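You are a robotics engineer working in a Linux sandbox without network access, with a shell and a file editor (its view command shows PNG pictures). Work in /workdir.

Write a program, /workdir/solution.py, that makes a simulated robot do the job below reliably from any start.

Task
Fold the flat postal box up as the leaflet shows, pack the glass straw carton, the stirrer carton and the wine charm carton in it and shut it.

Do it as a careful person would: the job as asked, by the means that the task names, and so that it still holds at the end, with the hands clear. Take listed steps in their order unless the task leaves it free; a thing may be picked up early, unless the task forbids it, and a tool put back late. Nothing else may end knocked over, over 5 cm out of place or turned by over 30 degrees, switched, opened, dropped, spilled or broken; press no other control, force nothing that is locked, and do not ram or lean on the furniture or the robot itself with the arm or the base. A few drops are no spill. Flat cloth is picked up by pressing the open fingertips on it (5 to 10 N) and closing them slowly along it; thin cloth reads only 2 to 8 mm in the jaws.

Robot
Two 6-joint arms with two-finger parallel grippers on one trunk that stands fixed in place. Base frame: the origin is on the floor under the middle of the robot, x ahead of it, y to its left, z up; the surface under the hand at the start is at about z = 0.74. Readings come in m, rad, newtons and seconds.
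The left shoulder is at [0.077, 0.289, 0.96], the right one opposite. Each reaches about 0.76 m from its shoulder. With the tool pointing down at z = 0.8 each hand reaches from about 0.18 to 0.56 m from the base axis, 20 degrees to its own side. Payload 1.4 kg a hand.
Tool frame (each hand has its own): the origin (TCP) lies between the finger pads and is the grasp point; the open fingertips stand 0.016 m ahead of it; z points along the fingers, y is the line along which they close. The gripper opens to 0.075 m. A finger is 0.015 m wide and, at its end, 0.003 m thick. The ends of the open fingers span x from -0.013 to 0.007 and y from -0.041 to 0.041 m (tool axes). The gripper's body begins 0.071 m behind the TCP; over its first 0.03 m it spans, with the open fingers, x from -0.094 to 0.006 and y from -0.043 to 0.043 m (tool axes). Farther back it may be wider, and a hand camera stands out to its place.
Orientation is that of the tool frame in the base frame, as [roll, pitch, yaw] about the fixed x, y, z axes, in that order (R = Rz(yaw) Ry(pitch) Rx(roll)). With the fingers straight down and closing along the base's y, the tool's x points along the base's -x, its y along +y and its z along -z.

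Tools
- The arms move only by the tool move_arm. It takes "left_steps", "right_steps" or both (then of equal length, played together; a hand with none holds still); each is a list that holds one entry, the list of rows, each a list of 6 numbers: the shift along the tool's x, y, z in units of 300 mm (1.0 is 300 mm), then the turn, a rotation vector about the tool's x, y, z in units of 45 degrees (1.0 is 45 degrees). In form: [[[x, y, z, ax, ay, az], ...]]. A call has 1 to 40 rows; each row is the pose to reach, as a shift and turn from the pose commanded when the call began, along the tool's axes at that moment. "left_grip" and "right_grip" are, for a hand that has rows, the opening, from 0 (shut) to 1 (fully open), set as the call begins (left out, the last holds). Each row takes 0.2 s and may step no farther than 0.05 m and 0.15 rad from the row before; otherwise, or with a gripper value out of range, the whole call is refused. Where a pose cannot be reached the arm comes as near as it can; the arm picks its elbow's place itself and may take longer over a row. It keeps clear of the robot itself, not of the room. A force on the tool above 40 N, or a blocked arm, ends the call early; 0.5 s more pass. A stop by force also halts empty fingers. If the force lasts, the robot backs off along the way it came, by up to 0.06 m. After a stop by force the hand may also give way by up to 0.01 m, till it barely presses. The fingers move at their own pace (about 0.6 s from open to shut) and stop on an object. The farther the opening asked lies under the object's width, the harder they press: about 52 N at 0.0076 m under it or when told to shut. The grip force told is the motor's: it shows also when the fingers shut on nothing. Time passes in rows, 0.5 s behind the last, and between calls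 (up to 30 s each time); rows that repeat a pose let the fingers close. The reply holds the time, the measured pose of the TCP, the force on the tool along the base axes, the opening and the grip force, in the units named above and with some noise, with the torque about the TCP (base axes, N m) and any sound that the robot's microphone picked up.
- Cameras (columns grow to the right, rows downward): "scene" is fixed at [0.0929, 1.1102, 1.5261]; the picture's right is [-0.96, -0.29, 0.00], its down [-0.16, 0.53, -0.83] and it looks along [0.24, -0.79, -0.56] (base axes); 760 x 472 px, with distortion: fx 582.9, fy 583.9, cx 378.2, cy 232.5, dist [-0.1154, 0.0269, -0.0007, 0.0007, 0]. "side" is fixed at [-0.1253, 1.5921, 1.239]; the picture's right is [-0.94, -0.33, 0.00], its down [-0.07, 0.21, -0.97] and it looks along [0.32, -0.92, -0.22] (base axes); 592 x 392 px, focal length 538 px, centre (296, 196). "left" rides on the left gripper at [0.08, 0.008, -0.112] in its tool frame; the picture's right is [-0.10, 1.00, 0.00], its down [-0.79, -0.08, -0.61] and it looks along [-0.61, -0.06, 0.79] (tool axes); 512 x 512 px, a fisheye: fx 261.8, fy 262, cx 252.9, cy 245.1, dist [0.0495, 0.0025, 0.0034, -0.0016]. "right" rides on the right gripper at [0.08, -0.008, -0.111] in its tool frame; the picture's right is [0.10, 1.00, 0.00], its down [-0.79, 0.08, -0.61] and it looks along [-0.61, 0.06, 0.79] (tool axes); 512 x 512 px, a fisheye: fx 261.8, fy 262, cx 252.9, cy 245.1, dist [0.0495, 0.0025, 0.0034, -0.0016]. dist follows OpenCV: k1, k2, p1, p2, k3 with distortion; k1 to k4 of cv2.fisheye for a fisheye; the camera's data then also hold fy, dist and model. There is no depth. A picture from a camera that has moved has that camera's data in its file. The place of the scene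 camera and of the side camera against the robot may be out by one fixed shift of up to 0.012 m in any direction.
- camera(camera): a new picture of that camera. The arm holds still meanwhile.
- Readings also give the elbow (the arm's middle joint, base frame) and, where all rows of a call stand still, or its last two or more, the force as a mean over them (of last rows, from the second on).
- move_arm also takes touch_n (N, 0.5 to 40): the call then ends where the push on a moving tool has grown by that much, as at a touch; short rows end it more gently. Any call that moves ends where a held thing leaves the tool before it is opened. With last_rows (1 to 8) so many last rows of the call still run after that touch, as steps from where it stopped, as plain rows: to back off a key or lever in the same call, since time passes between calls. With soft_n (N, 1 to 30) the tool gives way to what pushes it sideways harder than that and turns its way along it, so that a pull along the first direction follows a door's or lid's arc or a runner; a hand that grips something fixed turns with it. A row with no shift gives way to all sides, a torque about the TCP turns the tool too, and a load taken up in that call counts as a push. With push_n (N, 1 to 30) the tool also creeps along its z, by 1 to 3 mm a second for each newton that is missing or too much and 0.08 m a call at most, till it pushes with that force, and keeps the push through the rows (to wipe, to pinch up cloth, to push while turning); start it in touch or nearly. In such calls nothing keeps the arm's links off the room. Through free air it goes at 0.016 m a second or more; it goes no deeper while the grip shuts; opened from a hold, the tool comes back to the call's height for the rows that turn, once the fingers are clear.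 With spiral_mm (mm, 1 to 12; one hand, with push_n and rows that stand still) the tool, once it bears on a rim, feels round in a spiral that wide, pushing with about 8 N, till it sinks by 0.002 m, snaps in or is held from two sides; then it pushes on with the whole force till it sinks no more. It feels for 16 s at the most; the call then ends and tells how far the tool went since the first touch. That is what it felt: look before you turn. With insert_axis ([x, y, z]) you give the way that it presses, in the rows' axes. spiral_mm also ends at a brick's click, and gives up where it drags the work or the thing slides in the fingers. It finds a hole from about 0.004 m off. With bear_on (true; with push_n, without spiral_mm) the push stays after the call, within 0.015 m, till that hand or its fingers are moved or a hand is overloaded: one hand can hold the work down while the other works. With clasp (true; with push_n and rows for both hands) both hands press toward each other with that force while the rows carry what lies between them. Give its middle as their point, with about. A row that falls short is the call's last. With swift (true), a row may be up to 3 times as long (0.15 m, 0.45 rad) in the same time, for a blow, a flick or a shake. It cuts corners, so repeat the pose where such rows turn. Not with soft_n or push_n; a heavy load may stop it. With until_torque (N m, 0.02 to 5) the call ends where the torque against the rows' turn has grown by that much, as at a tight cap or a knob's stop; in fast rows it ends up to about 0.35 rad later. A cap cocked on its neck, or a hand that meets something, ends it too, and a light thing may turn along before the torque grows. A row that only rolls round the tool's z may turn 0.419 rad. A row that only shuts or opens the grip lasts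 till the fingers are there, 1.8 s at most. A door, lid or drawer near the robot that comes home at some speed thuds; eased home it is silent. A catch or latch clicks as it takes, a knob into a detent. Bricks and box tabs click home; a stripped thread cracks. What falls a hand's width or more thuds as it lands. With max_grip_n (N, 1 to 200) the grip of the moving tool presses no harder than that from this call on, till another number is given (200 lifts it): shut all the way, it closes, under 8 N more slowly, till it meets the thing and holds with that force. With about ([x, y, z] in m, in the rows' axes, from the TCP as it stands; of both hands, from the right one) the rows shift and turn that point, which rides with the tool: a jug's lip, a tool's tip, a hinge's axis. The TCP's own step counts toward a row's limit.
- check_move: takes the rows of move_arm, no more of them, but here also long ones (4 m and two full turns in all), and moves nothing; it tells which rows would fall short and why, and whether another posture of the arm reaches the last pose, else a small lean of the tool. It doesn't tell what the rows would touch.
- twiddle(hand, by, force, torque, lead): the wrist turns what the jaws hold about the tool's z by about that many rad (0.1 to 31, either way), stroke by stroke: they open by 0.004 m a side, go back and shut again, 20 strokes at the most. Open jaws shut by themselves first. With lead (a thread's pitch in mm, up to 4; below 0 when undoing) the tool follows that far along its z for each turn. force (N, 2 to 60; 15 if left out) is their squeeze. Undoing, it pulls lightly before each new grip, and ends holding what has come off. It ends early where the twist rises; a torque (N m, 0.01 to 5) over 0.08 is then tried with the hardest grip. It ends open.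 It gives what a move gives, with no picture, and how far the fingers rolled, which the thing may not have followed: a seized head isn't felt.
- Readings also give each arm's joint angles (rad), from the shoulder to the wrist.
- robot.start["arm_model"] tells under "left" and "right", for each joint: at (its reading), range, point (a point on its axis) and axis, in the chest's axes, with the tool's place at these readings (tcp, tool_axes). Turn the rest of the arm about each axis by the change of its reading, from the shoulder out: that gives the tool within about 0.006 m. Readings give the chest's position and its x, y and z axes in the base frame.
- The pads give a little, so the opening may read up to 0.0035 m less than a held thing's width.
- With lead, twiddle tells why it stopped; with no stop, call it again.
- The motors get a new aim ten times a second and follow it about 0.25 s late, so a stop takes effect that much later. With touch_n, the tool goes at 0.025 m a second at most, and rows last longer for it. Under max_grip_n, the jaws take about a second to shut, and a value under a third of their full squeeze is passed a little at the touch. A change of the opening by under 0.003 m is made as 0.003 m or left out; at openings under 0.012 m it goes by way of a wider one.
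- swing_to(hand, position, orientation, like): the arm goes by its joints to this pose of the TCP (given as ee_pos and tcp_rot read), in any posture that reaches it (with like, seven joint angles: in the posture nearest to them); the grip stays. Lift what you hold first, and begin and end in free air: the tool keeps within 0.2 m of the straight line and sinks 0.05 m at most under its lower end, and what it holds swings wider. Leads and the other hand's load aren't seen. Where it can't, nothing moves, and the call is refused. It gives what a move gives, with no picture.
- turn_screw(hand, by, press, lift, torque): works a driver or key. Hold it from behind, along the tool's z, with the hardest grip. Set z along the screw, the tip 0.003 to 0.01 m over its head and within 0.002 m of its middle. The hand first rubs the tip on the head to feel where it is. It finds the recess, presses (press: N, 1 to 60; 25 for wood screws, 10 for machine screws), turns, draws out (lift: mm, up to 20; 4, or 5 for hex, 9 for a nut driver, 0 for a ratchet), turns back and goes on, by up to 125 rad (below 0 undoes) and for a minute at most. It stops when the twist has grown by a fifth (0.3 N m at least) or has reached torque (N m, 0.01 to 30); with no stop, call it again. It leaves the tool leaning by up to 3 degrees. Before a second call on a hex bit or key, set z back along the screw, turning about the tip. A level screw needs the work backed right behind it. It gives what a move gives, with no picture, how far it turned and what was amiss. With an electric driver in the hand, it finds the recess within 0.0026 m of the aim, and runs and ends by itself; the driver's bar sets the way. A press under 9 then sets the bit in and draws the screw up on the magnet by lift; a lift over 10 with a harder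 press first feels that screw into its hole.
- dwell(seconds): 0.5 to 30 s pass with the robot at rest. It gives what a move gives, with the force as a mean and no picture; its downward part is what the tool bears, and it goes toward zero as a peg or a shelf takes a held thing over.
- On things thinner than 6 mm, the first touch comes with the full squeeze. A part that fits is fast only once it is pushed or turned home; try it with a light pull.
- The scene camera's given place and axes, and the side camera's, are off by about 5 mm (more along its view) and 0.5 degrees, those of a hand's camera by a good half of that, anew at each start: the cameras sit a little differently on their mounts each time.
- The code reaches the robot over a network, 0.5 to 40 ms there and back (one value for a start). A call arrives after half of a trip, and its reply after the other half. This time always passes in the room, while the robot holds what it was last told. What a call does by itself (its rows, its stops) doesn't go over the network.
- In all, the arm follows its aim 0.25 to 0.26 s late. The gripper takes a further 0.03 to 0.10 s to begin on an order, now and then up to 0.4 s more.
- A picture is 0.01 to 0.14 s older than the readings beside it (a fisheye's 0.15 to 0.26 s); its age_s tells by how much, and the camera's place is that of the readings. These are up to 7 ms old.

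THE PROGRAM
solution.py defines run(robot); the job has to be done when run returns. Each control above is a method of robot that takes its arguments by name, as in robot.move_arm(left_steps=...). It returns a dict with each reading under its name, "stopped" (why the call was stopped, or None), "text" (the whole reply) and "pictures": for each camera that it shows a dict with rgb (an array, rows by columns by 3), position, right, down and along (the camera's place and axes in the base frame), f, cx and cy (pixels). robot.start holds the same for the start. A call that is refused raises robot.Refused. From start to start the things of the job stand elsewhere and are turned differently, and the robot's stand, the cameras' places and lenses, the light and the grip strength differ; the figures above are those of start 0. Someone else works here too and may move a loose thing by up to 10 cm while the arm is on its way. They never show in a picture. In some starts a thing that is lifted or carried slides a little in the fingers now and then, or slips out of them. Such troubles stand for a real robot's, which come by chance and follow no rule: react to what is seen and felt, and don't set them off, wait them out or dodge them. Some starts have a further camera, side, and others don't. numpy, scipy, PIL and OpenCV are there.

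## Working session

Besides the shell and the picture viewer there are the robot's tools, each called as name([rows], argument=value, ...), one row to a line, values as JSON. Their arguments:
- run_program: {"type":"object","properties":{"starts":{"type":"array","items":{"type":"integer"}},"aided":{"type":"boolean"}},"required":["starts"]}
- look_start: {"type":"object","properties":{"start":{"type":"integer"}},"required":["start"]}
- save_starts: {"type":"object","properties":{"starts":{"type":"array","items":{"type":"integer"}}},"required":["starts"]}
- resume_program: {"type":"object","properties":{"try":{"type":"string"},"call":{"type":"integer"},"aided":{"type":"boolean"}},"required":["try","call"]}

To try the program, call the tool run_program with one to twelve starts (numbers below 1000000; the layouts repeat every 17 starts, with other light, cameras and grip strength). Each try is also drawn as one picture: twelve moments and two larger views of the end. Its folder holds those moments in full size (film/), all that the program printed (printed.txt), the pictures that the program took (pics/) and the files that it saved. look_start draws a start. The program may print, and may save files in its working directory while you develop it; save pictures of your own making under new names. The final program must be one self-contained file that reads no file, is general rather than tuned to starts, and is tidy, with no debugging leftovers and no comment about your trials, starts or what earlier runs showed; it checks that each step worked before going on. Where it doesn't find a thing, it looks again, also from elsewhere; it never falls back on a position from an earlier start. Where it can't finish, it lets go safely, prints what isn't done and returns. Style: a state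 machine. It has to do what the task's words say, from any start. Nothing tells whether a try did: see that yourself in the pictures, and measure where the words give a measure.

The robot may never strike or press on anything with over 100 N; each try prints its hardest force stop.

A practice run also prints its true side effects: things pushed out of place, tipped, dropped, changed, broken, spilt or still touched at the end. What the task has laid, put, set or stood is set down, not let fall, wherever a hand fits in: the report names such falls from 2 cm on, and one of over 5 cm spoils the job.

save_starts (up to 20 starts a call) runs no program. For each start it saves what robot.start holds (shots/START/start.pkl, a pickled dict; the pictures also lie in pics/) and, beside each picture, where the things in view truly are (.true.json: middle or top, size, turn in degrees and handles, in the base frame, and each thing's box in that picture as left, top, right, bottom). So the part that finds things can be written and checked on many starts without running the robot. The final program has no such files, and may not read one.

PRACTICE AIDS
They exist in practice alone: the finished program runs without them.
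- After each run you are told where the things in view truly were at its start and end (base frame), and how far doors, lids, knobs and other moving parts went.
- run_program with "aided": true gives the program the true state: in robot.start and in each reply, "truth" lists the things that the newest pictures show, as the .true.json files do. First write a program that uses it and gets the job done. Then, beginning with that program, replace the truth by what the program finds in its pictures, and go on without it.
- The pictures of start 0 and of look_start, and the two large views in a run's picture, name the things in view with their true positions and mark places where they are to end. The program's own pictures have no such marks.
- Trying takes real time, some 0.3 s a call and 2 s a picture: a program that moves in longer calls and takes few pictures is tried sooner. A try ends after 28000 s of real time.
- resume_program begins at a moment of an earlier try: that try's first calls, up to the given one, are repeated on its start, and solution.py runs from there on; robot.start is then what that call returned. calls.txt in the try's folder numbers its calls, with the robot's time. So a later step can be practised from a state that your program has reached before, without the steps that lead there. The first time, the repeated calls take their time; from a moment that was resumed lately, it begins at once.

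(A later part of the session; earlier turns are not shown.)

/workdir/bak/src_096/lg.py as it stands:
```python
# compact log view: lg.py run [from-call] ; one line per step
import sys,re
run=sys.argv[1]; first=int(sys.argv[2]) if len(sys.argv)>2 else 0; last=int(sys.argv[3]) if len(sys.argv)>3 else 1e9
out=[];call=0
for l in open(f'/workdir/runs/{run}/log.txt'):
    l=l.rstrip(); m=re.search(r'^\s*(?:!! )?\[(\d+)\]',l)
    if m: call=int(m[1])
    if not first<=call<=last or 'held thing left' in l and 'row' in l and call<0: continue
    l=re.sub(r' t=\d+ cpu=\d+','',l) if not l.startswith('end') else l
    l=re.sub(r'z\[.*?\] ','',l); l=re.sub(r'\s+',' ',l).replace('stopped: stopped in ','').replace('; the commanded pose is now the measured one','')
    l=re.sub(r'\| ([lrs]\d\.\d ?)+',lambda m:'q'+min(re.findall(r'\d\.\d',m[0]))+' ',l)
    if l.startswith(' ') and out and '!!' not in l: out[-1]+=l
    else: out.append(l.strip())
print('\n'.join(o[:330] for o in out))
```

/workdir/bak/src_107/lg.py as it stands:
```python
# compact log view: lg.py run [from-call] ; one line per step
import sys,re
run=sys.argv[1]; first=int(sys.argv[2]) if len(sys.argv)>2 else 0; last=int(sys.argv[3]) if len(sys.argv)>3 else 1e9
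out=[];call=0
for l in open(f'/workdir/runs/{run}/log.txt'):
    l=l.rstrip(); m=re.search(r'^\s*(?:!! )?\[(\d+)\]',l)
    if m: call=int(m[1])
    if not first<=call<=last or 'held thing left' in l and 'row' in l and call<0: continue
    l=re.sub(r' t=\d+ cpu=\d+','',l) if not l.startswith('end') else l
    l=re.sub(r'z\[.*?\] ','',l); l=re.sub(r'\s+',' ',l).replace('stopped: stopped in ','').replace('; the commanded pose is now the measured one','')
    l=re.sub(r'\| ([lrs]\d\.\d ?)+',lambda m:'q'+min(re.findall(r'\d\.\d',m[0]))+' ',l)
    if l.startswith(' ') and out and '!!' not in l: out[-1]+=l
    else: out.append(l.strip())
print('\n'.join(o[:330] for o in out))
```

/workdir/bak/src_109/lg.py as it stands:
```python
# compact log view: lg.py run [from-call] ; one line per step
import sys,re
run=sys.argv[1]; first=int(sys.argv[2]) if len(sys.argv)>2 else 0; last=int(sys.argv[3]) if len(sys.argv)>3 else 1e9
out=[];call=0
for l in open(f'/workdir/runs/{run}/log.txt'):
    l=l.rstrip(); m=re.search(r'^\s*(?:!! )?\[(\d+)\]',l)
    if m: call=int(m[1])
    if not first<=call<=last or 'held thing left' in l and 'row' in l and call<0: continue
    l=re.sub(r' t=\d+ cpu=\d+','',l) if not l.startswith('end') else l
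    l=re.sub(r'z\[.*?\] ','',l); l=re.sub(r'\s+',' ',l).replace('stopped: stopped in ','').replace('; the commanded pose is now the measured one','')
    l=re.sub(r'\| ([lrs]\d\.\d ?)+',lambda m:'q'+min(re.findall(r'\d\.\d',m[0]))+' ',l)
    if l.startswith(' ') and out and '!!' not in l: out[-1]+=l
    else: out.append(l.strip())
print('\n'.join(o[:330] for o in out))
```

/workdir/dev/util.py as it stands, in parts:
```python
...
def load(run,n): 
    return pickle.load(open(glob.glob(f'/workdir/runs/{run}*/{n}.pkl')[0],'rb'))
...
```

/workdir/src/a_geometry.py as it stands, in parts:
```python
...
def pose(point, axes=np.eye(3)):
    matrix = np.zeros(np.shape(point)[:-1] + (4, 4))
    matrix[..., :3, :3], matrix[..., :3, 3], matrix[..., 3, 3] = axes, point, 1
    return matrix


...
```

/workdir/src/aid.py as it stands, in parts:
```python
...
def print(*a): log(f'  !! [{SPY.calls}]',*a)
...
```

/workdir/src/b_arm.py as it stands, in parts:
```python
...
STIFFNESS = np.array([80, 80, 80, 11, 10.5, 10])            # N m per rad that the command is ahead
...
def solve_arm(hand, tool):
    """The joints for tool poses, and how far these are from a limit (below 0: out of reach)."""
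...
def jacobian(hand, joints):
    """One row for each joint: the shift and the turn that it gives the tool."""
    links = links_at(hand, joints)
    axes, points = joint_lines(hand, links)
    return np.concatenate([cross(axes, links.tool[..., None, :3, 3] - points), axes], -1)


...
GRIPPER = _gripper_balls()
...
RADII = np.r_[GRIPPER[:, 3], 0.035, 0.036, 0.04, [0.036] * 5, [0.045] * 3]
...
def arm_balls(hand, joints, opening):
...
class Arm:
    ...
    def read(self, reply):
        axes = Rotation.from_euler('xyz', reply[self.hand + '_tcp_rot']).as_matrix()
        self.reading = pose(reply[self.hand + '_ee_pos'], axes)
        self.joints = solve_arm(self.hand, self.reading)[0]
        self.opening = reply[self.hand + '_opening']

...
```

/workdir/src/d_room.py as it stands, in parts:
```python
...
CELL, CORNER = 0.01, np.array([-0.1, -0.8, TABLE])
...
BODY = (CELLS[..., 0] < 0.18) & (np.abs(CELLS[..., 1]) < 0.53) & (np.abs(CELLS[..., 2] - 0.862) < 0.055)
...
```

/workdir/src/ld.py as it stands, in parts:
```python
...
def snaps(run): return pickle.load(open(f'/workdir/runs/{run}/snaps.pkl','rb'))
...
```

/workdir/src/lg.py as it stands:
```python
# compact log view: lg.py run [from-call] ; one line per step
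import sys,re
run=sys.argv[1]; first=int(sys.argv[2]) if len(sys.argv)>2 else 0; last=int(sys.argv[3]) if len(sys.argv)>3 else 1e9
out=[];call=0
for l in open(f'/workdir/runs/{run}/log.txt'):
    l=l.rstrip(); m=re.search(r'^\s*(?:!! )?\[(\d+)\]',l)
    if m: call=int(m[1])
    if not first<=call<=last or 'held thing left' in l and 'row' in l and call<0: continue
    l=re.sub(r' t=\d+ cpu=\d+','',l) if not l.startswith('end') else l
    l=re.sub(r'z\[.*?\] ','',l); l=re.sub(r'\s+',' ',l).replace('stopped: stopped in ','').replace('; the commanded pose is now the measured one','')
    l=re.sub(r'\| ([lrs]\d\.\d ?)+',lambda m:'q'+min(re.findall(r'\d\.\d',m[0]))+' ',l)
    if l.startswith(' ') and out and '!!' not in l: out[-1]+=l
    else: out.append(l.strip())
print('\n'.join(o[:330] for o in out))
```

```bash
cd /workdir && grep -n "\[5[3-6][0-9]\]" runs/109_start22/log.txt | cut -c1-200; python3 src/tr.py 109_start22 528 570 front,top,inner right | cut -c1-200; sed -n 535,548p runs/109_start22/calls.txt | cut -c1-400
```

```text
45:   [538] right hand out of reac: row 4 (row 4: the arm would meet the other arm; short by 0.013 m and 0.035 rad)
46:   [539] right hand out of reac: row 1 (row 1: the arm would meet the other arm; short by 0.013 m and 0.035 rad)
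47:   [540] right hand out of reac: row 1 (row 1: the arm would meet the other arm; short by 0.013 m and 0.035 rad)
48:   [541] right hand out of reac: row 1 (row 1: the arm would meet the other arm; short by 0.013 m and 0.035 rad)
49:   [542] right hand out of reac: row 1 (row 1: the arm would meet the other arm; short by 0.013 m and 0.035 rad)
50:   [548] right hand out of reac: row 6 (row 6: the arm would meet the other arm; short by 0.017 m and 0.035 rad)
51:   [549] right hand out of reac: row 1 (row 1: the arm would meet the other arm; short by 0.014 m and 0.035 rad)
52:   [550] right hand out of reac: row 1 (row 1: the arm would meet the other arm; short by 0.014 m and 0.035 rad)
53:   [556] right hand out of reac: row 6 (row 6: the arm is stretched; short by 0.014 m and 0.035 rad)
528 mo 90 98 45 box(-2.2,8.5,-0.3) | r [-78.1 0. 7. ] e[-2. -3.8 0.4] F[ 0. 0. -3.] o39.9 
529 mo 90 98 45 box(-2.2,8.5,-0.3) 
530 mo 90 98 45 box(-2.2,8.5,-0.3) 
531 mo 89 97 58 box(1.9,9.3,-0.3) | r [-78.1 0. 7. ] e[nan nan nan] F[ 0. 0. -3.] o30.8 
532 mo 89 88 76 box(3.9,9.1,-0.3) | r [-78.1 0. 7. ] e[nan nan nan] F[ 0. 0. -3.] o23.1 
533 mo 89 72 101 box(6.3,9.2,-0.6) | r [-78.1 0. 7. ] e[ 8.1 -2.2 -0.8] F[ 0. 0. -3.] o14.5 
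534 mo 90 70 108 box(1.3,9.6,-0.6) | r [-83.1 0. 7. ] e[ 6.3 -1.4 -0.8] F[ 0. 0. -3.] o10.1 
535 mo 90 70 109 box(0.5,9.4,-0.5) | r [-83.1 0. 7. ] e[ 3.1 -3.2 -0.9] F[ 0. 0. -3.] o13.1 
536 mo 90 70 108 box(2.1,9.9,-0.8) | r [-77.4 -1. 13. ] e[ 1.8 2. -0.4] F[0. 0. 0.] o13.1 
537 mo 90 71 109 box(3.0,10.5,-0.5) | r [-77.4 -1. 13. ] e[3.5 0. 4.2] F[0. 0. 0.] o8.9 
538 mo 90 71 109 box(3.0,10.5,-0.5) | r [-77.4 -1. 13. ] e[2.6 1.5 2.9] F[ 0. 0. -18.] o8.9 
539 mo 90 71 109 box(3.0,10.5,-0.5) 
540 mo 90 71 109 box(3.0,10.5,-0.5) 
541 mo 90 71 109 box(3.0,10.5,-0.5) 
542 mo 90 71 109 box(3.0,10.5,-0.5) 
543 mo 90 71 109 box(9.0,5.2,0.4) | r [-74.9 0.4 15.9] e[ 6. -5.9 25.9] F[0. 0. 0.] o9.1 
544 mo 90 72 108 box(8.8,4.9,0.4) 
545 mo 90 76 103 box(16.0,3.8,0.4) | r [-74.9 0.4 15.9] e[ 22.2 -19.2 59.2] F[0. 0. 0.] o13.9 
546 mo 90 76 103 box(16.0,3.8,0.4) | r [-52.8 -18.7 13. ] e[ 26.6 -22.2 69.8] F[0. 0. 0.] o13.9 
547 mo 90 76 103 box(16.0,3.8,0.4) | r [-52.8 -18.7 13. ] e[ 28.8 -25.4 77.4] F[0. 0. 0.] o0.0 
548 mo 90 77 102 box(14.8,4.1,0.5) | r [-52.8 -18.7 13. ] e[ 7.4 -1.5 11.1] F[ 0. 0. -18.] o0.0 
549 mo 90 77 102 box(14.8,4.1,0.5) 
550 mo 90 77 102 box(14.8,4.1,0.5) 
551 mo 90 77 102 box(14.8,4.1,0.5) | r [-45.4 -20.2 24. ] e[ 28.5 -27.6 95. ] F[0. 0. 0.] o0.0 
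552 mo 90 77 102 box(14.8,4.1,0.5) 
553 mo 90 77 102 box(14.8,4.1,0.5) | r [-45.4 -20.2 24. ] e[ 29.8 -24.8 93.8] F[0. 0. 0.] o14.0 
554 mo 90 77 102 box(14.8,4.1,0.5) | r [-17. -46.5 13. ] e[ 7.8 -8.1 95.6] F[0. 0. 0.] o14.0 
555 mo 90 77 102 box(14.8,4.1,0.5) | r [-17. -46.5 13. ] e[ 15.5 -16. 123.3] F[0. 0. 0.] o0.0 
556 mo 90 77 102 box(14.8,4.1,0.5) | r [-17. -46.5 13. ] e[-5.4 0. 50.8] F[ 0. 0. -18.] o0.0 
557 mo 90 77 102 box(14.8,4.1,0.5) 
558 mo 90 77 102 box(14.8,4.1,0.5) | r [-33.8 -31.9 29. ] e[ 22.5 -20.4 127.1] F[0. 0. 0.] o0.0 
559 mo 90 77 102 box(14.8,4.1,0.5) | r [-33.8 -31.9 29. ] e[ 18.7 -15.7 120. ] F[0. 0. 0.] o49.9 
560 mo 90 77 102 box(14.8,4.1,0.5) | r [-33.8 -31.9 114. ] e[nan nan nan] F[0. 0. 0.] o49.9 
561 mo 90 77 102 box(14.8,4.1,0.5) | r [-84.6 41. 123.4] e[15.1 -7. 96.3] F[0. 0. 0.] o74.9 
562 sw 90 77 102 box(14.8,4.1,0.5) 
563 dw 90 77 102 box(14.8,4.1,0.5) 
565 mo 90 77 102 box(0.2,6.9,-0.2) | r [-93.3 13.1 131.1] e[ 0.7 -2.7 5.1] F[0. 0. 0.] o74.9 
566 dw 90 77 102 box(0.2,6.9,-0.2) 
568 mo 90 77 102 box(0.0,7.5,-0.1) | r [-66.6 70. 186.2] e[ -2.1 3.1 -10.2] F[0. 0. 0.] o74.9 
569 dw 90 77 102 box(0.0,7.5,-0.1) 
535 985.3 s move_arm
536 986.2 s move_arm
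537 987.6 s move_arm
538 988.9 s move_arm
539 989.6 s move_arm
540 990.3 s move_arm
541 991.1 s move_arm
542 991.8 s move_arm
543 993.9 s move_arm
544 995.0 s move_arm
545 996.4 s move_arm
546 997.3 s move_arm
547 998.8 s move_arm
548 1000.5 s move_arm
```

```bash
cd /workdir && grep -H "out of reac" runs/10[3-9]_*/log.txt runs/110_*/log.txt | sed 's/runs\///; s/\/log.txt: *//; s/hand out of reac//; s/(row [0-9]*: the arm//' | cut -c1-150 | head -70; sed -n 1,200p src/e2_eyes.py
```

```text
103_start8[752] right : row 9  would meet the other arm; short by 0.012 m and 0.035 rad)
107_start12[378] right : row 10  would meet the robot's body; short by 0.017 m and 0.052 rad)
107_start12[379] right : row 1  would meet the robot's body; short by 0.014 m and 0.052 rad)
107_start12[532] right : row 5  would meet the other arm; short by 0.018 m and 0.052 rad)
107_start12[533] right : row 1  would meet the other arm; short by 0.015 m and 0.035 rad)
107_start12[534] right : row 1  would meet the other arm; short by 0.015 m and 0.035 rad)
107_start12[535] right : row 1  would meet the other arm; short by 0.014 m and 0.035 rad)
107_start3[513] right : row 7  would meet the robot's body; short by 0.007 m and 0.0 rad)
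107_start4[448] right : row 10  would meet the robot's body; short by 0.011 m and 0.035 rad)
107_start4[449] right : row 1  would meet the robot's body; short by 0.013 m and 0.052 rad)
107_start4[629] left h: row 13  would meet the robot's body; short by 0.006 m and 0.017 rad)
107_start4[646] left h: row 3  would meet the robot's body; short by 0.01 m and 0.035 rad)
107_start4[647] left h: row 1  would meet the robot's body; short by 0.007 m and 0.035 rad)
107_start4[648] left h: row 1  would meet the robot's body; short by 0.006 m and 0.035 rad)
107_start4[649] left h: row 1  would meet the robot's body; short by 0.007 m and 0.035 rad)
107_start4[650] left h: row 1  would meet the robot's body; short by 0.006 m and 0.035 rad)
107_start4[651] left h: row 1  would meet the robot's body; short by 0.006 m and 0.035 rad)
107_start4[652] left h: row 1  would meet the robot's body; short by 0.006 m and 0.035 rad)
107_start4[653] left h: row 1  would meet the robot's body; short by 0.006 m and 0.035 rad)
107_start4[654] left h: row 1  would meet the robot's body; short by 0.006 m and 0.035 rad)
107_start4[655] left h: row 1  would meet the robot's body; short by 0.006 m and 0.035 rad)
107_start4[656] left h: row 1  would meet the robot's body; short by 0.006 m and 0.035 rad)
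107_start4[657] left h: row 1  would meet the robot's body; short by 0.005 m and 0.035 rad)
107_start4[661] left h: row 4  would meet the robot's body; short by 0.009 m and 0.122 rad)
107_start4[671] left h: row 13  would meet the robot's body; short by 0.005 m and 0.017 rad)
107_start4[687] left h: row 3  would meet the robot's body; short by 0.009 m and 0.035 rad)
107_start4[688] left h: row 1  would meet the robot's body; short by 0.007 m and 0.035 rad)
107_start4[689] left h: row 1  would meet the robot's body; short by 0.007 m and 0.035 rad)
107_start4[690] left h: row 1  would meet the robot's body; short by 0.006 m and 0.035 rad)
107_start4[691] left h: row 1  would meet the robot's body; short by 0.007 m and 0.035 rad)
107_start4[692] left h: row 1  would meet the robot's body; short by 0.006 m and 0.035 rad)
107_start4[693] left h: row 1  would meet the robot's body; short by 0.006 m and 0.035 rad)
107_start4[694] left h: row 1  would meet the robot's body; short by 0.006 m and 0.035 rad)
107_start4[695] left h: row 1  would meet the robot's body; short by 0.006 m and 0.035 rad)
107_start4[696] left h: row 1  would meet the robot's body; short by 0.005 m and 0.035 rad)
107_start4[697] left h: row 1  would meet the robot's body; short by 0.006 m and 0.035 rad)
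107_start4[698] left h: row 1  would meet the robot's body; short by 0.006 m and 0.035 rad)
107_start4[702] left h: row 4  would meet the robot's body; short by 0.006 m and 0.087 rad)
107_start4[703] left h: row 1  would meet the robot's body; short by 0.008 m and 0.087 rad)
107_start4[704] left h: row 1  would meet the robot's body; short by 0.007 m and 0.087 rad)
107_start4[705] left h: row 1  would meet the robot's body; short by 0.008 m and 0.087 rad)
107_start4[706] left h: row 1  would meet the robot's body; short by 0.008 m and 0.087 rad)
107_start4[707] left h: row 1  would meet the robot's body; short by 0.007 m and 0.087 rad)
107_start4[708] left h: row 1  would meet the robot's body; short by 0.007 m and 0.087 rad)
107_start4[709] left h: row 1  would meet the robot's body; short by 0.008 m and 0.087 rad)
107_start4[710] left h: row 1  would meet the robot's body; short by 0.008 m and 0.087 rad)
107_start4[711] left h: row 1  would meet the robot's body; short by 0.008 m and 0.087 rad)
107_start4[712] left h: row 1  would meet the robot's body; short by 0.008 m and 0.087 rad)
107_start4[713] left h: row 1  would meet the robot's body; short by 0.008 m and 0.087 rad)
107_start4[714] left h: row 1  would meet the robot's body; short by 0.008 m and 0.087 rad)
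107_start4[715] left h: row 1  would meet the robot's body; short by 0.008 m and 0.087 rad)
107_start4[716] left h: row 1  would meet the robot's body; short by 0.008 m and 0.087 rad)
107_start4[717] left h: row 1  would meet the robot's body; short by 0.007 m and 0.087 rad)
107_start4[718] left h: row 1  would meet the robot's body; short by 0.006 m and 0.087 rad)
107_start4[744] left h: row 18  would meet the robot's body; short by 0.006 m and 0.122 rad)
107_start4[761] left h: row 3  would meet the robot's body; short by 0.005 m and 0.017 rad)
107_start4[762] left h: row 1  would meet the robot's body; short by 0.007 m and 0.035 rad)
107_start4[763] left h: row 1  would meet the robot's body; short by 0.007 m and 0.035 rad)
107_start4[764] left h: row 1  would meet the robot's body; short by 0.007 m and 0.035 rad)
107_start4[765] left h: row 1  would meet the robot's body; short by 0.007 m and 0.035 rad)
107_start4[766] left h: row 1  would meet the robot's body; short by 0.007 m and 0.035 rad)
107_start4[767] left h: row 1  would meet the robot's body; short by 0.006 m and 0.035 rad)
107_start4[768] left h: row 1  would meet the robot's body; short by 0.006 m and 0.035 rad)
107_start4[769] left h: row 1  would meet the robot's body; short by 0.006 m and 0.035 rad)
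107_start4[770] left h: row 1  would meet the robot's body; short by 0.006 m and 0.035 rad)
107_start4[771] left h: row 1  would meet the robot's body; short by 0.006 m and 0.035 rad)
107_start4[772] left h: row 1  would meet the robot's body; short by 0.006 m and 0.035 rad)
109_start1[639] right : row 3  would meet the other arm; short by 0.004 m and 0.017 rad)
109_start1[640] right : row 1  would meet the other arm; short by 0.013 m and 0.035 rad)
109_start1[641] right : row 1  would meet the other arm; short by 0.014 m and 0.035 rad)


# ======================================================================== looking

CAMERAS = ('scene', 'left', 'right')
Viewpoints = namedtuple('Viewpoints', 'ways joints eyes')


class Eyes:
    """Takes the hand cameras to where they see what is in question, and hands their views to the scene."""

    def __init__(self, hands, scene):
        self.hands, self.scene, self.tracker, self.casts = hands, scene, scene.tracker, {}

    def view(self, camera):
        view = View(camera, self.hands.picture(camera), self.scene.arms, self.casts.get(camera))
        self.casts.setdefault(camera, view.cast)
        return view

    def views(self, *cameras):
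        self.hands.wait(0.5)
        return [self.view(camera) for camera in cameras]

    def overviews(self):
        """Views of the whole table by all cameras, from ever other places."""
        for aside, turn in ((0, 0), (0.1, 30), (-0.08, -30)):
            for hand, side in SIDE.items():
                self.hands.travel(hand, Way(PARK[hand].point + Y * aside * side, about(UP, turn * side) @ PARK[hand].axes))
            yield self.views(*CAMERAS)

    def viewpoints(self, hand, targets):
        """Ways in which the hand points at one of the targets from free air."""
        leans = [lean(*angles) for angles in product(range(0, 360, 30), (8, 24, 40), range(0, 360, 45))]
        ways = [Way(target - axes[:, 2] * distance, axes) for target, axes, distance in product(targets, leans, (0.1, 0.17))]
        tools = np.array([way.tool for way in ways])
        joints, margins = solve_arm(hand, tools)
        numbers = np.flatnonzero(margins > 0.15)
        balls = arm_balls(hand, joints[numbers], WIDE)
        gaps = np.minimum(panel_gaps(balls, self.scene.panels).min(1), self.scene.room.gaps(balls))
        gaps = np.minimum((gaps - RADII).min(1), apart(balls, self.hands[OTHER[hand]].balls) - 0.02)
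        numbers = numbers[gaps > 0.03]
        return Viewpoints([ways[number] for number in numbers], joints[numbers], apply(tools[numbers], LENS))

    def middle(self, name):
        return apply(self.scene.panels[NUMBER[name]], [*PANELS[name].outline.mean(0), 0])

    # ---- the first look round

    def survey(self):
        """Find the blank, learn the arms' faults from views all round it, and map what else is on the table."""
        views = self.find_box()
        self.scene.furnish(views)
        for hand in SIDE:
            views += self.tour(hand)
        if not self.tracker.calibrate(views):
            raise Trouble('the views of the blank do not agree')
        for carton in self.scene.cartons:
            self.scene.find(carton, views)
        self.scene.furnish(views)

    def tour(self, hand):
        """Views of the blank in five postures that differ as much as they can."""
        ways, joints, _ = self.viewpoints(hand, [self.middle(name) for name in ('front', 'floor', 'lid')])
        chosen, views = [], []
        for _ in range(min(len(ways), 5)):
            postures = np.vstack([self.hands[hand].joints, joints[chosen]])
            chosen.append(cdist(joints, postures, w=[2, 2, 2, 1, 1, 0.4]).min(1).argmax())
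        for number in sorted(chosen, key=lambda number: joints[number, -1]):
            self.hands.travel(hand, ways[number], WIDE)
            views += self.views(hand)
        self.hands.park(hand)
        return views

    # ---- the box

    def find_box(self):
        for views in self.overviews():
            if self.tracker.search(views):
                return views
        raise Trouble('the box is not to be seen')

    def look(self, hand):
        """Look at the box from where the hand stands, and search for it if it is not where it was."""
        views = self.views(hand)
        if not (self.tracker.follow(views[0]) or self.tracker.search(views + self.views('scene', OTHER[hand]))):
            self.tracker.lost = True
            raise Trouble('the box is not where it was')
        return views[0]

    def confirm(self, hand):
        """Look from where the hand stands, to be sure that the box is still where the plan has it."""
        before = place_of(self.scene.box)
        view = self.look(hand)
        if effort(before, place_of(self.scene.box)) > 0.02:
            raise Trouble('the box has been moved')
        return view

    def in_sight(self, points, eyes, arm):
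        """For each of the eyes, which of the points it would see past the box's panels and an arm."""
        distances, rays = norm(points - eyes[:, None]), unit(points - eyes[:, None])
        seen = cast(eyes[:, None, None], rays, self.scene.panels[None])[0] > distances - 0.004
        balls = arm.balls[0, BULK] - eyes[:, None]
        nearest = np.clip(rays @ balls.swapaxes(1, 2), 0, distances[..., None])
        return seen & (dot(balls, balls)[:, None] - nearest ** 2 > (RADII[BULK] + 0.012) ** 2).all(-1)

    def telling(self, name, eyes, arm):
        """How well each of the eyes would see a panel turn: from 0 to 1."""
        panels, chosen = self.scene.panels, np.isin(PIECES.panel, [NUMBER[part] for part in with_children(name)])
        chosen = np.flatnonzero(chosen)[::1 + chosen.sum() // 40]
        own, (crease, _, _, axis) = panels[PIECES.panel[chosen]], hinge(name, self.scene.angles)
        points, ends = (apply(own, (PIECES.middle + PIECES.half * k)[chosen, None])[:, 0] for k in (0, 1))
        motions = cross(self.scene.box[:3, :3] @ axis, points - apply(self.scene.box, crease))
        rays = points - eyes[:, None]
        levers = dot(unit(cross(rays, ends - points)), motions) / norm(rays)
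        told = np.minimum(levers ** 2 / 0.04, 1) * self.in_sight(points, eyes, arm)
        return np.sqrt(np.minimum(told.sum(1) / 14, 1))

    def approach(self, target, worth):
        """Bring a hand to where its view is worth the most, without a long way and from a new side; returns it."""
        options = []
        for hand in SIDE:
            ways, joints, eyes = self.viewpoints(hand, [target])
            if ways:
                scores = 4 * worth(eyes, self.hands[OTHER[hand]]) - 0.3 * norm(joints - self.hands[hand].joints)
                scores += 10 * cdist(eyes, [NOTHING] + [view.eye for view in self.tracker.views]).min(1).clip(0, 0.15)
                options.append((scores.max(), hand, ways[scores.argmax()]))
        if not options:
            raise Trouble('no hand gets a view of the box')
        _, hand, way = max(options, key=lambda option: option[0])
        self.hands.travel(hand, way, WIDE)
        return hand

    def inspect(self):
        """See where the box lies, and how the panels stand that are in doubt."""
        def worth(eyes, arm):
            return np.mean([self.telling(name, eyes, arm) for name in names], 0)

        for count in range(5):
            names = list(self.tracker.doubts) or ['floor']
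            self.look(self.approach(np.mean([self.middle(name) for name in names], 0), worth))
            if count:
                self.tracker.resolve(0.9 if count < 3 else 0)
            if not self.tracker.doubts:
                break

    # ---- the cartons

    def look_into_box(self, cartons):
        """A view in which the places of these cartons in the box show well."""
        def worth(eyes, arm):
            return 2 * self.in_sight(points, eyes, arm).mean(1)

        points = np.vstack([carton.top(self.scene.box @ pose([*carton.slot, CARD])) for carton in cartons])[::5]
        return self.look(self.approach(self.middle('floor'), worth))

    def find_carton(self, carton):
        seen = []
        for views in self.overviews():
            seen += views + [self.look_into_box(self.scene.cartons)]
            if self.scene.find(carton, seen[-4:]):
                return
        if not self.scene.find(carton, seen, 0.1):
            raise Trouble(f'the {carton.name} is not to be seen')

    def confirm_carton(self, hand, carton, strict):
        """Look from over a carton, to be sure that it still lies where the plan has it.

        Unless this is strict, what the views of the whole table showed will do where this one shows nothing.
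        """
        before, size, views = carton.pose, carton.size, self.views(hand)
        seen = self.scene.find(carton, views, 0.45) or carton.shows_at(before, views[0], self.scene.panels)
        if strict and not seen:
            carton.pose = None
            raise Trouble(f'the {carton.name} is not where it was')
        if effort(place_of(before), place_of(carton.pose)) > 0.04 or size[1] != carton.size[1]:
            raise Trouble(f'the {carton.name} has been moved')

    def check_packed(self):
        """See that the packed cartons lie in their berths; those that do not have to be found anew."""
        unseen = [carton for carton in self.scene.cartons if carton.berth is not None]
        self.tracker.expect({})
        for _ in range(3):
            view, box = self.look_into_box(unseen), self.scene.box
            unseen = [carton for carton in unseen if not carton.shows_at(box @ carton.berth, view, self.scene.panels)]
            if not unseen:
                break
        for carton in unseen:
            carton.pose = carton.berth = None
```

```bash
cd /workdir && grep -H "out of reac" runs/108_*/log.txt runs/109_*/log.txt runs/110_*/log.txt | grep -v "109_start22" | sed 's/runs\///; s/\/log.txt: *//; s/hand out of reac//; s/(row [0-9]*: the arm//' | cut -c1-150 | head -50; cat src/d_room.py; grep -h "!!" runs/109_*/log.txt runs/110_*/log.txt | sed 's/\[[0-9]*\]//' | sort | uniq -c | sort -rn | cut -c1-170
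```

```text
109_start1[639] right : row 3  would meet the other arm; short by 0.004 m and 0.017 rad)
109_start1[640] right : row 1  would meet the other arm; short by 0.013 m and 0.035 rad)
109_start1[641] right : row 1  would meet the other arm; short by 0.014 m and 0.035 rad)
109_start1[642] right : row 1  would meet the other arm; short by 0.013 m and 0.035 rad)
109_start1[643] right : row 1  would meet the other arm; short by 0.013 m and 0.035 rad)
109_start1[644] right : row 1  would meet the other arm; short by 0.014 m and 0.035 rad)
109_start1[650] right : row 6  would meet the other arm; short by 0.013 m and 0.035 rad)
109_start1[651] right : row 1  would meet the other arm; short by 0.013 m and 0.035 rad)
109_start1[652] right : row 1  would meet the other arm; short by 0.015 m and 0.035 rad)
109_start1[658] right : row 6  can't take that pose from this posture; short by 0.006 m and 0.017 rad)
109_start20[556] right : row 1  can't take that pose from this posture; short by 0.0 m and 0.07 rad)
109_start20[888] right : row 1  can't take that pose from this posture; short by 0.0 m and 0.087 rad)
109_start20[908] right : row 1  can't take that pose from this posture; short by 0.0 m and 0.07 rad)
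110_start19[514] right : row 4  would meet the other arm; short by 0.016 m and 0.035 rad)
110_start19[515] right : row 1  would meet the other arm; short by 0.015 m and 0.035 rad)
110_start19[516] right : row 1  would meet the other arm; short by 0.014 m and 0.035 rad)
110_start19[517] right : row 1  would meet the other arm; short by 0.014 m and 0.035 rad)
110_start19[518] right : row 1  would meet the other arm; short by 0.014 m and 0.035 rad)
110_start19[524] right : row 7  would meet the other arm; short by 0.009 m and 0.017 rad)
110_start19[525] right : row 1  would meet the other arm; short by 0.015 m and 0.035 rad)
110_start19[531] right : row 5  is stretched; short by 0.007 m and 0.017 rad)
110_start24[707] left h: row 10  would meet the robot's body; short by 0.003 m and 0.017 rad)
110_start24[708] left h: row 1  would meet the robot's body; short by 0.006 m and 0.017 rad)
110_start24[709] left h: row 1  would meet the robot's body; short by 0.005 m and 0.017 rad)
110_start24[710] left h: row 1  would meet the robot's body; short by 0.005 m and 0.017 rad)
110_start31[1005] right : row 1  can't take that pose from this posture; short by 0.0 m and 0.07 rad)
110_start31[1041] right : row 1  can't take that pose from this posture; short by 0.0 m and 0.07 rad)
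110_start31[1117] right : row 1  can't take that pose from this posture; short by 0.0 m and 0.07 rad)
110_start32[558] right : row 4  would meet the other arm; short by 0.01 m and 0.017 rad)
110_start32[593] left h: row 12  would meet the robot's body; short by 0.007 m and 0.035 rad)
110_start32[594] left h: row 1  would meet the robot's body; short by 0.005 m and 0.017 rad)
110_start32[614] left h: row 13  would meet the robot's body; short by 0.009 m and 0.035 rad)
110_start32[640] left h: row 13  would meet the robot's body; short by 0.006 m and 0.017 rad)
110_start33[465] right : row 1  can't take that pose from this posture; short by 0.0 m and 0.07 rad)
110_start33[764] right : row 1  can't take that pose from this posture; short by 0.0 m and 0.07 rad)
110_start33[800] right : row 1  can't take that pose from this posture; short by 0.0 m and 0.07 rad)
110_start34[552] right : row 3  would meet the other arm; short by 0.008 m and 0.017 rad)
110_start34[553] right : row 1  would meet the other arm; short by 0.013 m and 0.035 rad)
110_start34[554] right : row 1  would meet the other arm; short by 0.013 m and 0.035 rad)
110_start34[555] right : row 1  would meet the other arm; short by 0.013 m and 0.035 rad)
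110_start34[556] right : row 1  would meet the other arm; short by 0.013 m and 0.035 rad)
110_start34[557] right : row 1  would meet the other arm; short by 0.013 m and 0.035 rad)
110_start34[563] right : row 6  would meet the other arm; short by 0.004 m and 0.017 rad)
110_start34[564] right : row 1  would meet the other arm; short by 0.014 m and 0.035 rad)
110_start34[565] right : row 1  would meet the other arm; short by 0.013 m and 0.035 rad)
110_start34[571] right : row 6  can't take that pose from this posture; short by 0.013 m and 0.035 rad)


# ======================================================================== what stands round the box

CELL, CORNER = 0.01, np.array([-0.1, -0.8, TABLE])
CELLS = CORNER + (np.moveaxis(np.indices((110, 170, 32)), 0, -1) + 0.5) * CELL
COLUMNS, LEVELS = CELLS[:, :, 0], CELLS[0, 0, :, 2] - TABLE
BODY = (CELLS[..., 0] < 0.18) & (np.abs(CELLS[..., 1]) < 0.53) & (np.abs(CELLS[..., 2] - 0.862) < 0.055)
BODY |= np.minimum(*(norm(CELLS - shoulder) for shoulder in SHOULDER.values())) < 0.065
TALLEST = np.where(COLUMNS[..., 0] > 0.58, 0.25, 0.05)      # only the leaflet, at the back, stands upright


class Room:
    """How far each place over the table is from the robot's body and from the things on the table."""

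    def __init__(self, heights, edge):
        """`heights` tells how high each column is filled; the table's near edge is x = edge[0] * y + edge[1]."""
        self.heights, self.edge = heights, edge
        self.distances = (ndimage.distance_transform_edt((LEVELS > heights[..., None]) & ~BODY) - 0.5) * CELL

    @classmethod
    def carved(cls, views):
        """The room that is left when all is cut away through which some view shows the table or the flat blank."""
        levels, heights = np.r_[0, LEVELS[2::2]], np.full(COLUMNS.shape[:2], np.inf)
        points = np.float32(COLUMNS[:, :, None] * [1, 1, 0] + np.multiply.outer(TABLE + levels, UP))
        for view in views:
            free = view.shows(view.table, view.project(points))
            heights = np.minimum(heights, np.where(free, levels, np.inf).min(-1))
        bare, (x, y, _) = heights == 0, np.moveaxis(COLUMNS, -1, 0)
        rows = np.flatnonzero(bare.any(0) & (np.abs(y[0] - 0.1) < 0.5))
        if len(rows) < 20:
            raise Trouble('too little of the table is to be seen')
        edge = siegelslopes(x[bare.argmax(0)[rows], 0] - CELL, y[0, rows])[:2]
        heights = np.minimum(heights, TALLEST) * (x > np.polyval(edge, y))
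        return cls(ndimage.grey_opening(heights, 4), edge)

    def with_tray(self, middle):
        """The pictures do not show how low the tray is, but the cartons that lie on it do."""
        on_tray = norm(COLUMNS[..., :2] - middle[:2]) < 0.17
        return Room(np.where(on_tray, np.minimum(self.heights, 0.027), self.heights), self.edge)

    def with_cartons(self, cartons):
        heights = self.heights
        for carton in cartons:
            under = (np.abs(apply(inverse(carton.pose), COLUMNS)) < carton.size / 2 + 0.005)[..., :2].all(-1)
            heights = np.maximum(heights, under * (carton.size[2] + 0.007))
        return Room(heights, self.edge)

    def gaps(self, points):
        index = np.clip(((points - CORNER) / CELL).astype(int), 0, np.array(self.distances.shape) - 1)
        overhead = np.maximum(points[..., 2] - TABLE - LEVELS[-1], 0)
        return self.distances[index[..., 0], index[..., 1], index[..., 2]] + overhead

    def behind_edge(self, points):
        return points[..., 0] - np.polyval(self.edge, points[..., 1])
     10   !!  In state recover: the box is not to be seen.
      8   !!  In state pack: the wine charm carton is not where it was.
      4   !!  In state pack: the stirrer carton is not where it was.
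      3   !!  In state fold_sides: stopped in row 1 (left hand): the force on the tool passed its limit at 40 N (the readings are from after the stop); the commanded pose
      1   !!  Not done: the lid's wings are not folded; the back wall is not raised; the lid's flap is not folded; the cartons are not all packed; the lid is not shut.
      1   !!  In state pack: no hand reaches the wine charm carton.
      1   !!  In state fold_wings: the box is not where it was.
      1   !!  In state fold_sides: stopped in row 3 (left hand): the arm was blocked (hand on something outside); the commanded pose is now the measured one.
```

```bash
cd /workdir && for a in "109_start20 556" "109_start20 888" "110_start31 1005" "110_start33 465"; do set -- $a; python3 - <<P
import pickle,numpy as np
np.set_printoptions(precision=3,suppress=True,linewidth=200)
R=pickle.load(open('runs/$1/rec.pkl','rb'))
for k in R:
    if $2-2<=k['call']<=$2+2: print(k['call'],k['name'],round(k['time'],1),np.array(k['r']['right_joint angles']),np.array(k['r']['right_ee_pos']),k['ways']['right']['point'],k['r']['right_opening'])
P
python3 src/lg.py $1 $(($2-40)) $(($2+3)) | cut -c1-200; done
```

```text
554 move_arm 1016.5 [1.077 1.155 0.    0.93  0.506 1.801 0.564] [0.357 0.22  0.772] [0.371 0.19  0.747] 0.0144
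555 move_arm 1017.8 [1.077 1.155 0.    0.932 0.511 1.803 0.559] [0.357 0.218 0.772] [0.371 0.19  0.747] 0.0096
556 move_arm 1019.5 [1.079 1.154 0.    0.932 0.504 1.806 0.559] [0.357 0.22  0.773] [0.371 0.19  0.747] 0.0136
557 move_arm 1020.5 [1.079 1.154 0.    0.932 0.504 1.806 0.559] [0.357 0.22  0.773] [0.371 0.19  0.747] 0.0136
558 move_arm 1021.4 [1.093 1.119 0.    1.019 0.424 1.838 0.567] [0.354 0.221 0.773] [0.369 0.201 0.753] 0.0136
[548] row 3 (right hand): the held thing left the tool [556] right hand out of reac: row 1 (row 1: the arm can't take that pose from this posture; short by 0.0 m and 0.07 rad)
886 move_arm 1594.6 [ 0.958  1.018  0.     1.196  0.272  1.501 -0.037] [0.39  0.187 0.783] [0.399 0.172 0.754] 0.0336
887 move_arm 1596.1 [ 0.956  1.031  0.     1.21   0.241  1.499 -0.037] [0.391 0.187 0.774] [0.399 0.172 0.746] 0.0336
888 move_arm 1597.8 [ 0.956  1.03   0.     1.208  0.236  1.499 -0.038] [0.392 0.188 0.776] [0.399 0.172 0.746] 0.0384
889 move_arm 1598.8 [ 0.956  1.03   0.     1.208  0.236  1.499 -0.038] [0.392 0.188 0.776] [0.399 0.172 0.746] 0.0384
890 move_arm 1600.9 [ 0.951  0.815  0.     1.318  0.272  1.499 -0.04 ] [0.389 0.178 0.854] [0.399 0.172 0.826] 0.0384
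[861] packing the stirrer carton
[861] sliding the box plan 2.0 l at [ 0.39 0.2 81.96] -> ^90 | side_l 89/89 q1.0 err -2 -5 0.0 [878] stirrer True err [-6. -8. 0.] -0 tilt 0 grip slid [0. 0. 0.] [0. 0. 0.] [888] right hand out of rea
1003 move_arm 1785.8 [ 0.86   1.093  0.     1.038  0.482  1.173 -0.648] [0.41  0.169 0.78 ] [0.414 0.152 0.754] 0.0397
1004 move_arm 1787.3 [ 0.859  1.108  0.     1.045  0.456  1.171 -0.648] [0.411 0.168 0.77 ] [0.414 0.152 0.746] 0.0397
1005 move_arm 1788.5 [ 0.859  1.105  0.     1.045  0.452  1.171 -0.649] [0.413 0.169 0.772] [0.414 0.152 0.746] 0.0448
1006 move_arm 1789.4 [ 0.859  1.105  0.     1.045  0.452  1.171 -0.649] [0.413 0.169 0.772] [0.414 0.152 0.746] 0.0448
1007 move_arm 1791.5 [ 0.848  0.904  0.     1.145  0.494  1.161 -0.654] [0.41  0.161 0.848] [0.414 0.152 0.826] 0.0448
[974] view 137 left does not fit [977] search True r0.8 r0.8 s0.4 l0.4 err -10 -2 -0.5 plan 1.4 l at [ 0.41 0.15 93.75] -> ^135 | flap 86/80 q1.2 err -9 -2 -0.7
[991] packing the glass straw carton [995] glass s True err [-10. -4. 0.] -1 tilt 0 grip slid [0. 0. 0.] [0. 0. 0.] [1005] right hand out of reac: row 1 (row 1: the arm can't take that pose from this 
463 move_arm 843.2 [1.056 1.058 0.    1.103 0.497 1.923 0.742] [0.366 0.182 0.775] [0.375 0.151 0.747] 0.0152
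464 move_arm 844.3 [1.052 1.049 0.    1.121 0.489 1.922 0.738] [0.367 0.179 0.775] [0.375 0.151 0.747] 0.0101
465 move_arm 845.9 [1.054 1.049 0.    1.122 0.48  1.927 0.74 ] [0.367 0.18  0.776] [0.375 0.151 0.747] 0.013
466 move_arm 846.9 [1.054 1.049 0.    1.122 0.48  1.927 0.74 ] [0.367 0.18  0.776] [0.375 0.151 0.747] 0.013
467 move_arm 847.8 [1.063 1.018 0.    1.196 0.405 1.941 0.75 ] [0.364 0.181 0.776] [0.377 0.159 0.753] 0.013
[456] row 3 (right hand): the held thing left the tool [460] row 1 (right hand): the held thing left the tool [465] right hand out of reac: row 1 (row 1: the arm can't take that pose from this posture
```

```bash
cd /workdir && cat src/ld.py | head -40; cat > src/t25.py <<'E'
exec(open('/workdir/src/ld.py').read())
D=(ndimage.distance_transform_edt(~BODY)-0.5)*CELL
for run in sorted(glob.glob('/workdir/runs/1[01][0-9]_*')):
    try: R=pickle.load(open(run+'/rec.pkl','rb')); S=snaps(run.split('/')[-1])
    except: continue
    last=-9
    for k in R:
        r=k['r']
        for key in r:
            if 'reach' in key and 'body' in str(r[key]):
                h=key.split()[0]
                if k['call']-last>3:
                    q=solve_arm(h,pose(r[h+'_ee_pos'],Rotation.from_euler('xyz',r[h+'_tcp_rot']).as_matrix()))[0]
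                    w=object.__new__(Way); vars(w).update(k['ways'][h]); g=jacobian(h,q)@w.wrench/STIFFNESS
                    out=[]
                    for s in (0,0.7,1):
                        B=arm_balls(h,q+s*g,r[h+'_opening']); i=np.clip(((B-CORNER)/CELL).astype(int),0,np.array(D.shape)-1); d=D[i[:,0],i[:,1],i[:,2]]-RADII+np.maximum(B[:,2]-1.06,0)
                        j=d[:-3].argmin(); out.append(f'{d[j]*1e3:.0f}(b{j-len(GRIPPER)} {np.round(B[j],2)})')
                    st=S[max([c for c in S if c<k['call']] or [0])]['state']
                    print(run[-11:],key,k['call'],st,np.round(q,2),np.round(w.force,0),*out)
                last=k['call']
E
python3 src/t25.py
```

```text
# offline: load the whole dev solution and revive a snapshot
import pickle,sys,time,os,glob
os.chdir('/tmp')
for _f in 'a_geometry b_arm c_box d1_camera d2_edges d3_tracker d_room d4_scene e_motion f_planner g_steps e2_eyes h_job truth'.split(): exec(open(f'/workdir/src/{_f}.py').read())
np.set_printoptions(precision=3,suppress=True,linewidth=200)
_t=open('/workdir/src/aid.py').read(); exec(_t[_t.index('def revive'):_t.index('def spy_on')])
class Dummy:
    def __init__(s,run): s.start=pickle.load(open('/workdir/shots/0/start.pkl','rb'))
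def snaps(run): return pickle.load(open(f'/workdir/runs/{run}/snaps.pkl','rb'))
def job_at(run,call):
    job=Job(Dummy(run)); k=snaps(run)[call]
    old=vars(revive(k['scene'])); job.scene.arms.update(old.pop('arms')); t=old.pop('tracker'); vars(job.scene).update(old)
    job.tracker.belief=Belief(*t['belief']); job.tracker.usual_quality.update(t['usual']); job.snap=k
    return job
def room_picture(scene,T=None,k=5):
    h=scene.room.heights; im=cv2.applyColorMap(np.uint8(np.clip(h/0.2,0,1)**0.5*255),cv2.COLORMAP_VIRIDIS)
    im=cv2.resize(im[::-1,::-1],None,fx=k,fy=k,interpolation=cv2.INTER_NEAREST)
    px=lambda p:tuple(np.int32([(170-(p[1]+0.8)/CELL)*k,(110-(p[0]+0.1)/CELL)*k]))
    for p,M in zip(PANELS.values(),scene.panels):
        Q=apply(M,np.c_[p.outline,np.zeros(len(p.outline))]); cv2.polylines(im,[np.array([px(q) for q in Q])],True,(255,255,255))
    cv2.line(im,px([np.polyval(scene.room.edge,-0.7),-0.7]),px([np.polyval(scene.room.edge,0.8),0.8]),(0,0,255))
    for n,t in (T or {}).items():
        if 'size' in t and 'yaw' in t and 'postal' not in n:
            c=np.array([[-1,-1,0],[1,-1,0],[1,1,0],[-1,1,0]])*np.array(t['size'])/2@about(UP,t['yaw']).T+t['centre']
            cv2.polylines(im,[np.array([px(q) for q in c])],True,(0,128,255))
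    return im
def grid(T,cols,name='a'):
    T=list(T)
    while len(T)%cols: T.append(T[0]*0)
    cv2.imwrite(f'/workdir/v/{name}.png',np.vstack([np.hstack(T[i:i+cols]) for i in range(0,len(T),cols)]))
/101_start9 right hand out of reach, approached as far as the arm can 471 fold_ears [0.91 0.7  1.87 0.22 1.53 1.49] [  0.   0. -12.] 1(b-1 [0.2  0.1  0.87]) -9(b-1 [0.19 0.08 0.85]) -19(b-1 [0.19 0.07 0.83])
107_start12 right hand out of reach, approached as far as the arm can 378 fold_ears [ 0.64  0.53  2.47 -0.46  1.4   1.31] [  0.   0. -12.] 1(b-1 [ 0.2  -0.03  0.85]) -19(b-1 [ 0.19 -0.04  0.83]) -29(b-1 [ 0.18 -0.05  0.82])
/107_start3 right hand out of reach, approached as far as the arm can 513 fold_front [ 1.05  0.43  2.35 -0.33  1.24 -1.13] [0. 0. 0.] -24(b-12 [0.18 0.04 0.88]) -24(b-12 [0.18 0.04 0.88]) -24(b-12 [0.18 0.04 0.88])
/107_start4 right hand out of reach, approached as far as the arm can 448 fold_ears [ 0.53  0.52  2.5  -0.42  1.28  1.13] [  0.   0. -12.] 1(b-1 [ 0.2  -0.07  0.85]) -19(b-1 [ 0.19 -0.08  0.83]) -19(b-1 [ 0.18 -0.09  0.83])
/107_start4 left hand out of reach, approached as far as the arm can 629 fold_front [-0.11  0.21  2.67  0.24  1.54 -1.64] [  0.   0. -16.] 13(b-19 [0.21 0.32 0.81]) -3(b-19 [0.19 0.32 0.81]) -7(b-17 [0.18 0.33 0.81])
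/107_start4 left hand out of reach, approached as far as the arm can 646 fold_front [-0.09 -0.22  2.47  0.77  1.58 -0.08] [0. 0. 0.] -9(b-1 [0.14 0.32 0.97]) -9(b-1 [0.14 0.32 0.97]) -9(b-1 [0.14 0.32 0.97])
/107_start4 left hand out of reach, approached as far as the arm can 661 fold_wings [ 0.38 -0.28  2.39  1.02  1.9   0.38] [0. 0. 0.] 1(b-1 [0.11 0.25 1.  ]) 1(b-1 [0.11 0.25 1.  ]) 1(b-1 [0.11 0.25 1.  ])
/107_start4 left hand out of reach, approached as far as the arm can 671 fold_wings [-0.12  0.21  2.67  0.23  1.55 -1.64] [  0.   0. -16.] 13(b-19 [0.21 0.32 0.81]) -3(b-19 [0.19 0.32 0.81]) -7(b-15 [0.18 0.35 0.8 ])
/107_start4 left hand out of reach, approached as far as the arm can 687 fold_wings [-0.1  -0.23  2.47  0.77  1.58 -0.08] [0. 0. 0.] -9(b-1 [0.14 0.32 0.97]) -9(b-1 [0.14 0.32 0.97]) -9(b-1 [0.14 0.32 0.97])
/107_start4 left hand out of reach, approached as far as the arm can 702 fold_wings [ 0.36 -0.28  2.38  1.01  1.9   0.34] [0. 0. 0.] -5(b-1 [0.12 0.25 1.  ]) -5(b-1 [0.12 0.25 1.  ]) -5(b-1 [0.12 0.25 1.  ])
/107_start4 left hand out of reach, approached as far as the arm can 744 fold_wings [ 0.07 -0.14  2.43  0.9   1.79  0.32] [0. 0. 0.] -5(b-1 [0.14 0.27 0.98]) -5(b-1 [0.14 0.27 0.98]) -5(b-1 [0.14 0.27 0.98])
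/107_start4 left hand out of reach, approached as far as the arm can 761 fold_wings [-0.07 -0.23  2.46  0.78  1.6  -0.04] [0. 0. 0.] -9(b-1 [0.14 0.31 0.98]) -9(b-1 [0.14 0.31 0.98]) -9(b-1 [0.14 0.31 0.98])
110_start24 left hand out of reach, approached as far as the arm can 707 fold_front [-0.11  0.19  2.7   0.25  1.59 -1.56] [  0.   0. -16.] 3(b-19 [0.2  0.32 0.81]) -7(b-17 [0.18 0.33 0.81]) -7(b-19 [0.17 0.31 0.81])
110_start32 left hand out of reach, approached as far as the arm can 593 fold_front [ 0.04  0.26  2.69  0.2   1.74 -1.28] [  0.   0. -16.] 5(b-17 [0.2  0.32 0.81]) -3(b-17 [0.19 0.31 0.8 ]) -7(b-15 [0.18 0.33 0.8 ])
110_start32 left hand out of reach, approached as far as the arm can 614 fold_wings [-0.18  0.21  2.67  0.21  1.54 -1.51] [  0.   0. -16.] 15(b-15 [0.21 0.36 0.81]) -3(b-15 [0.19 0.35 0.81]) -7(b-15 [0.18 0.35 0.8 ])
110_start32 left hand out of reach, approached as far as the arm can 640 fold_wings [-0.19  0.21  2.66  0.22  1.54 -1.52] [  0.   0. -16.] 15(b-15 [0.21 0.36 0.81]) -3(b-15 [0.19 0.35 0.81]) -7(b-15 [0.18 0.35 0.8 ])
```

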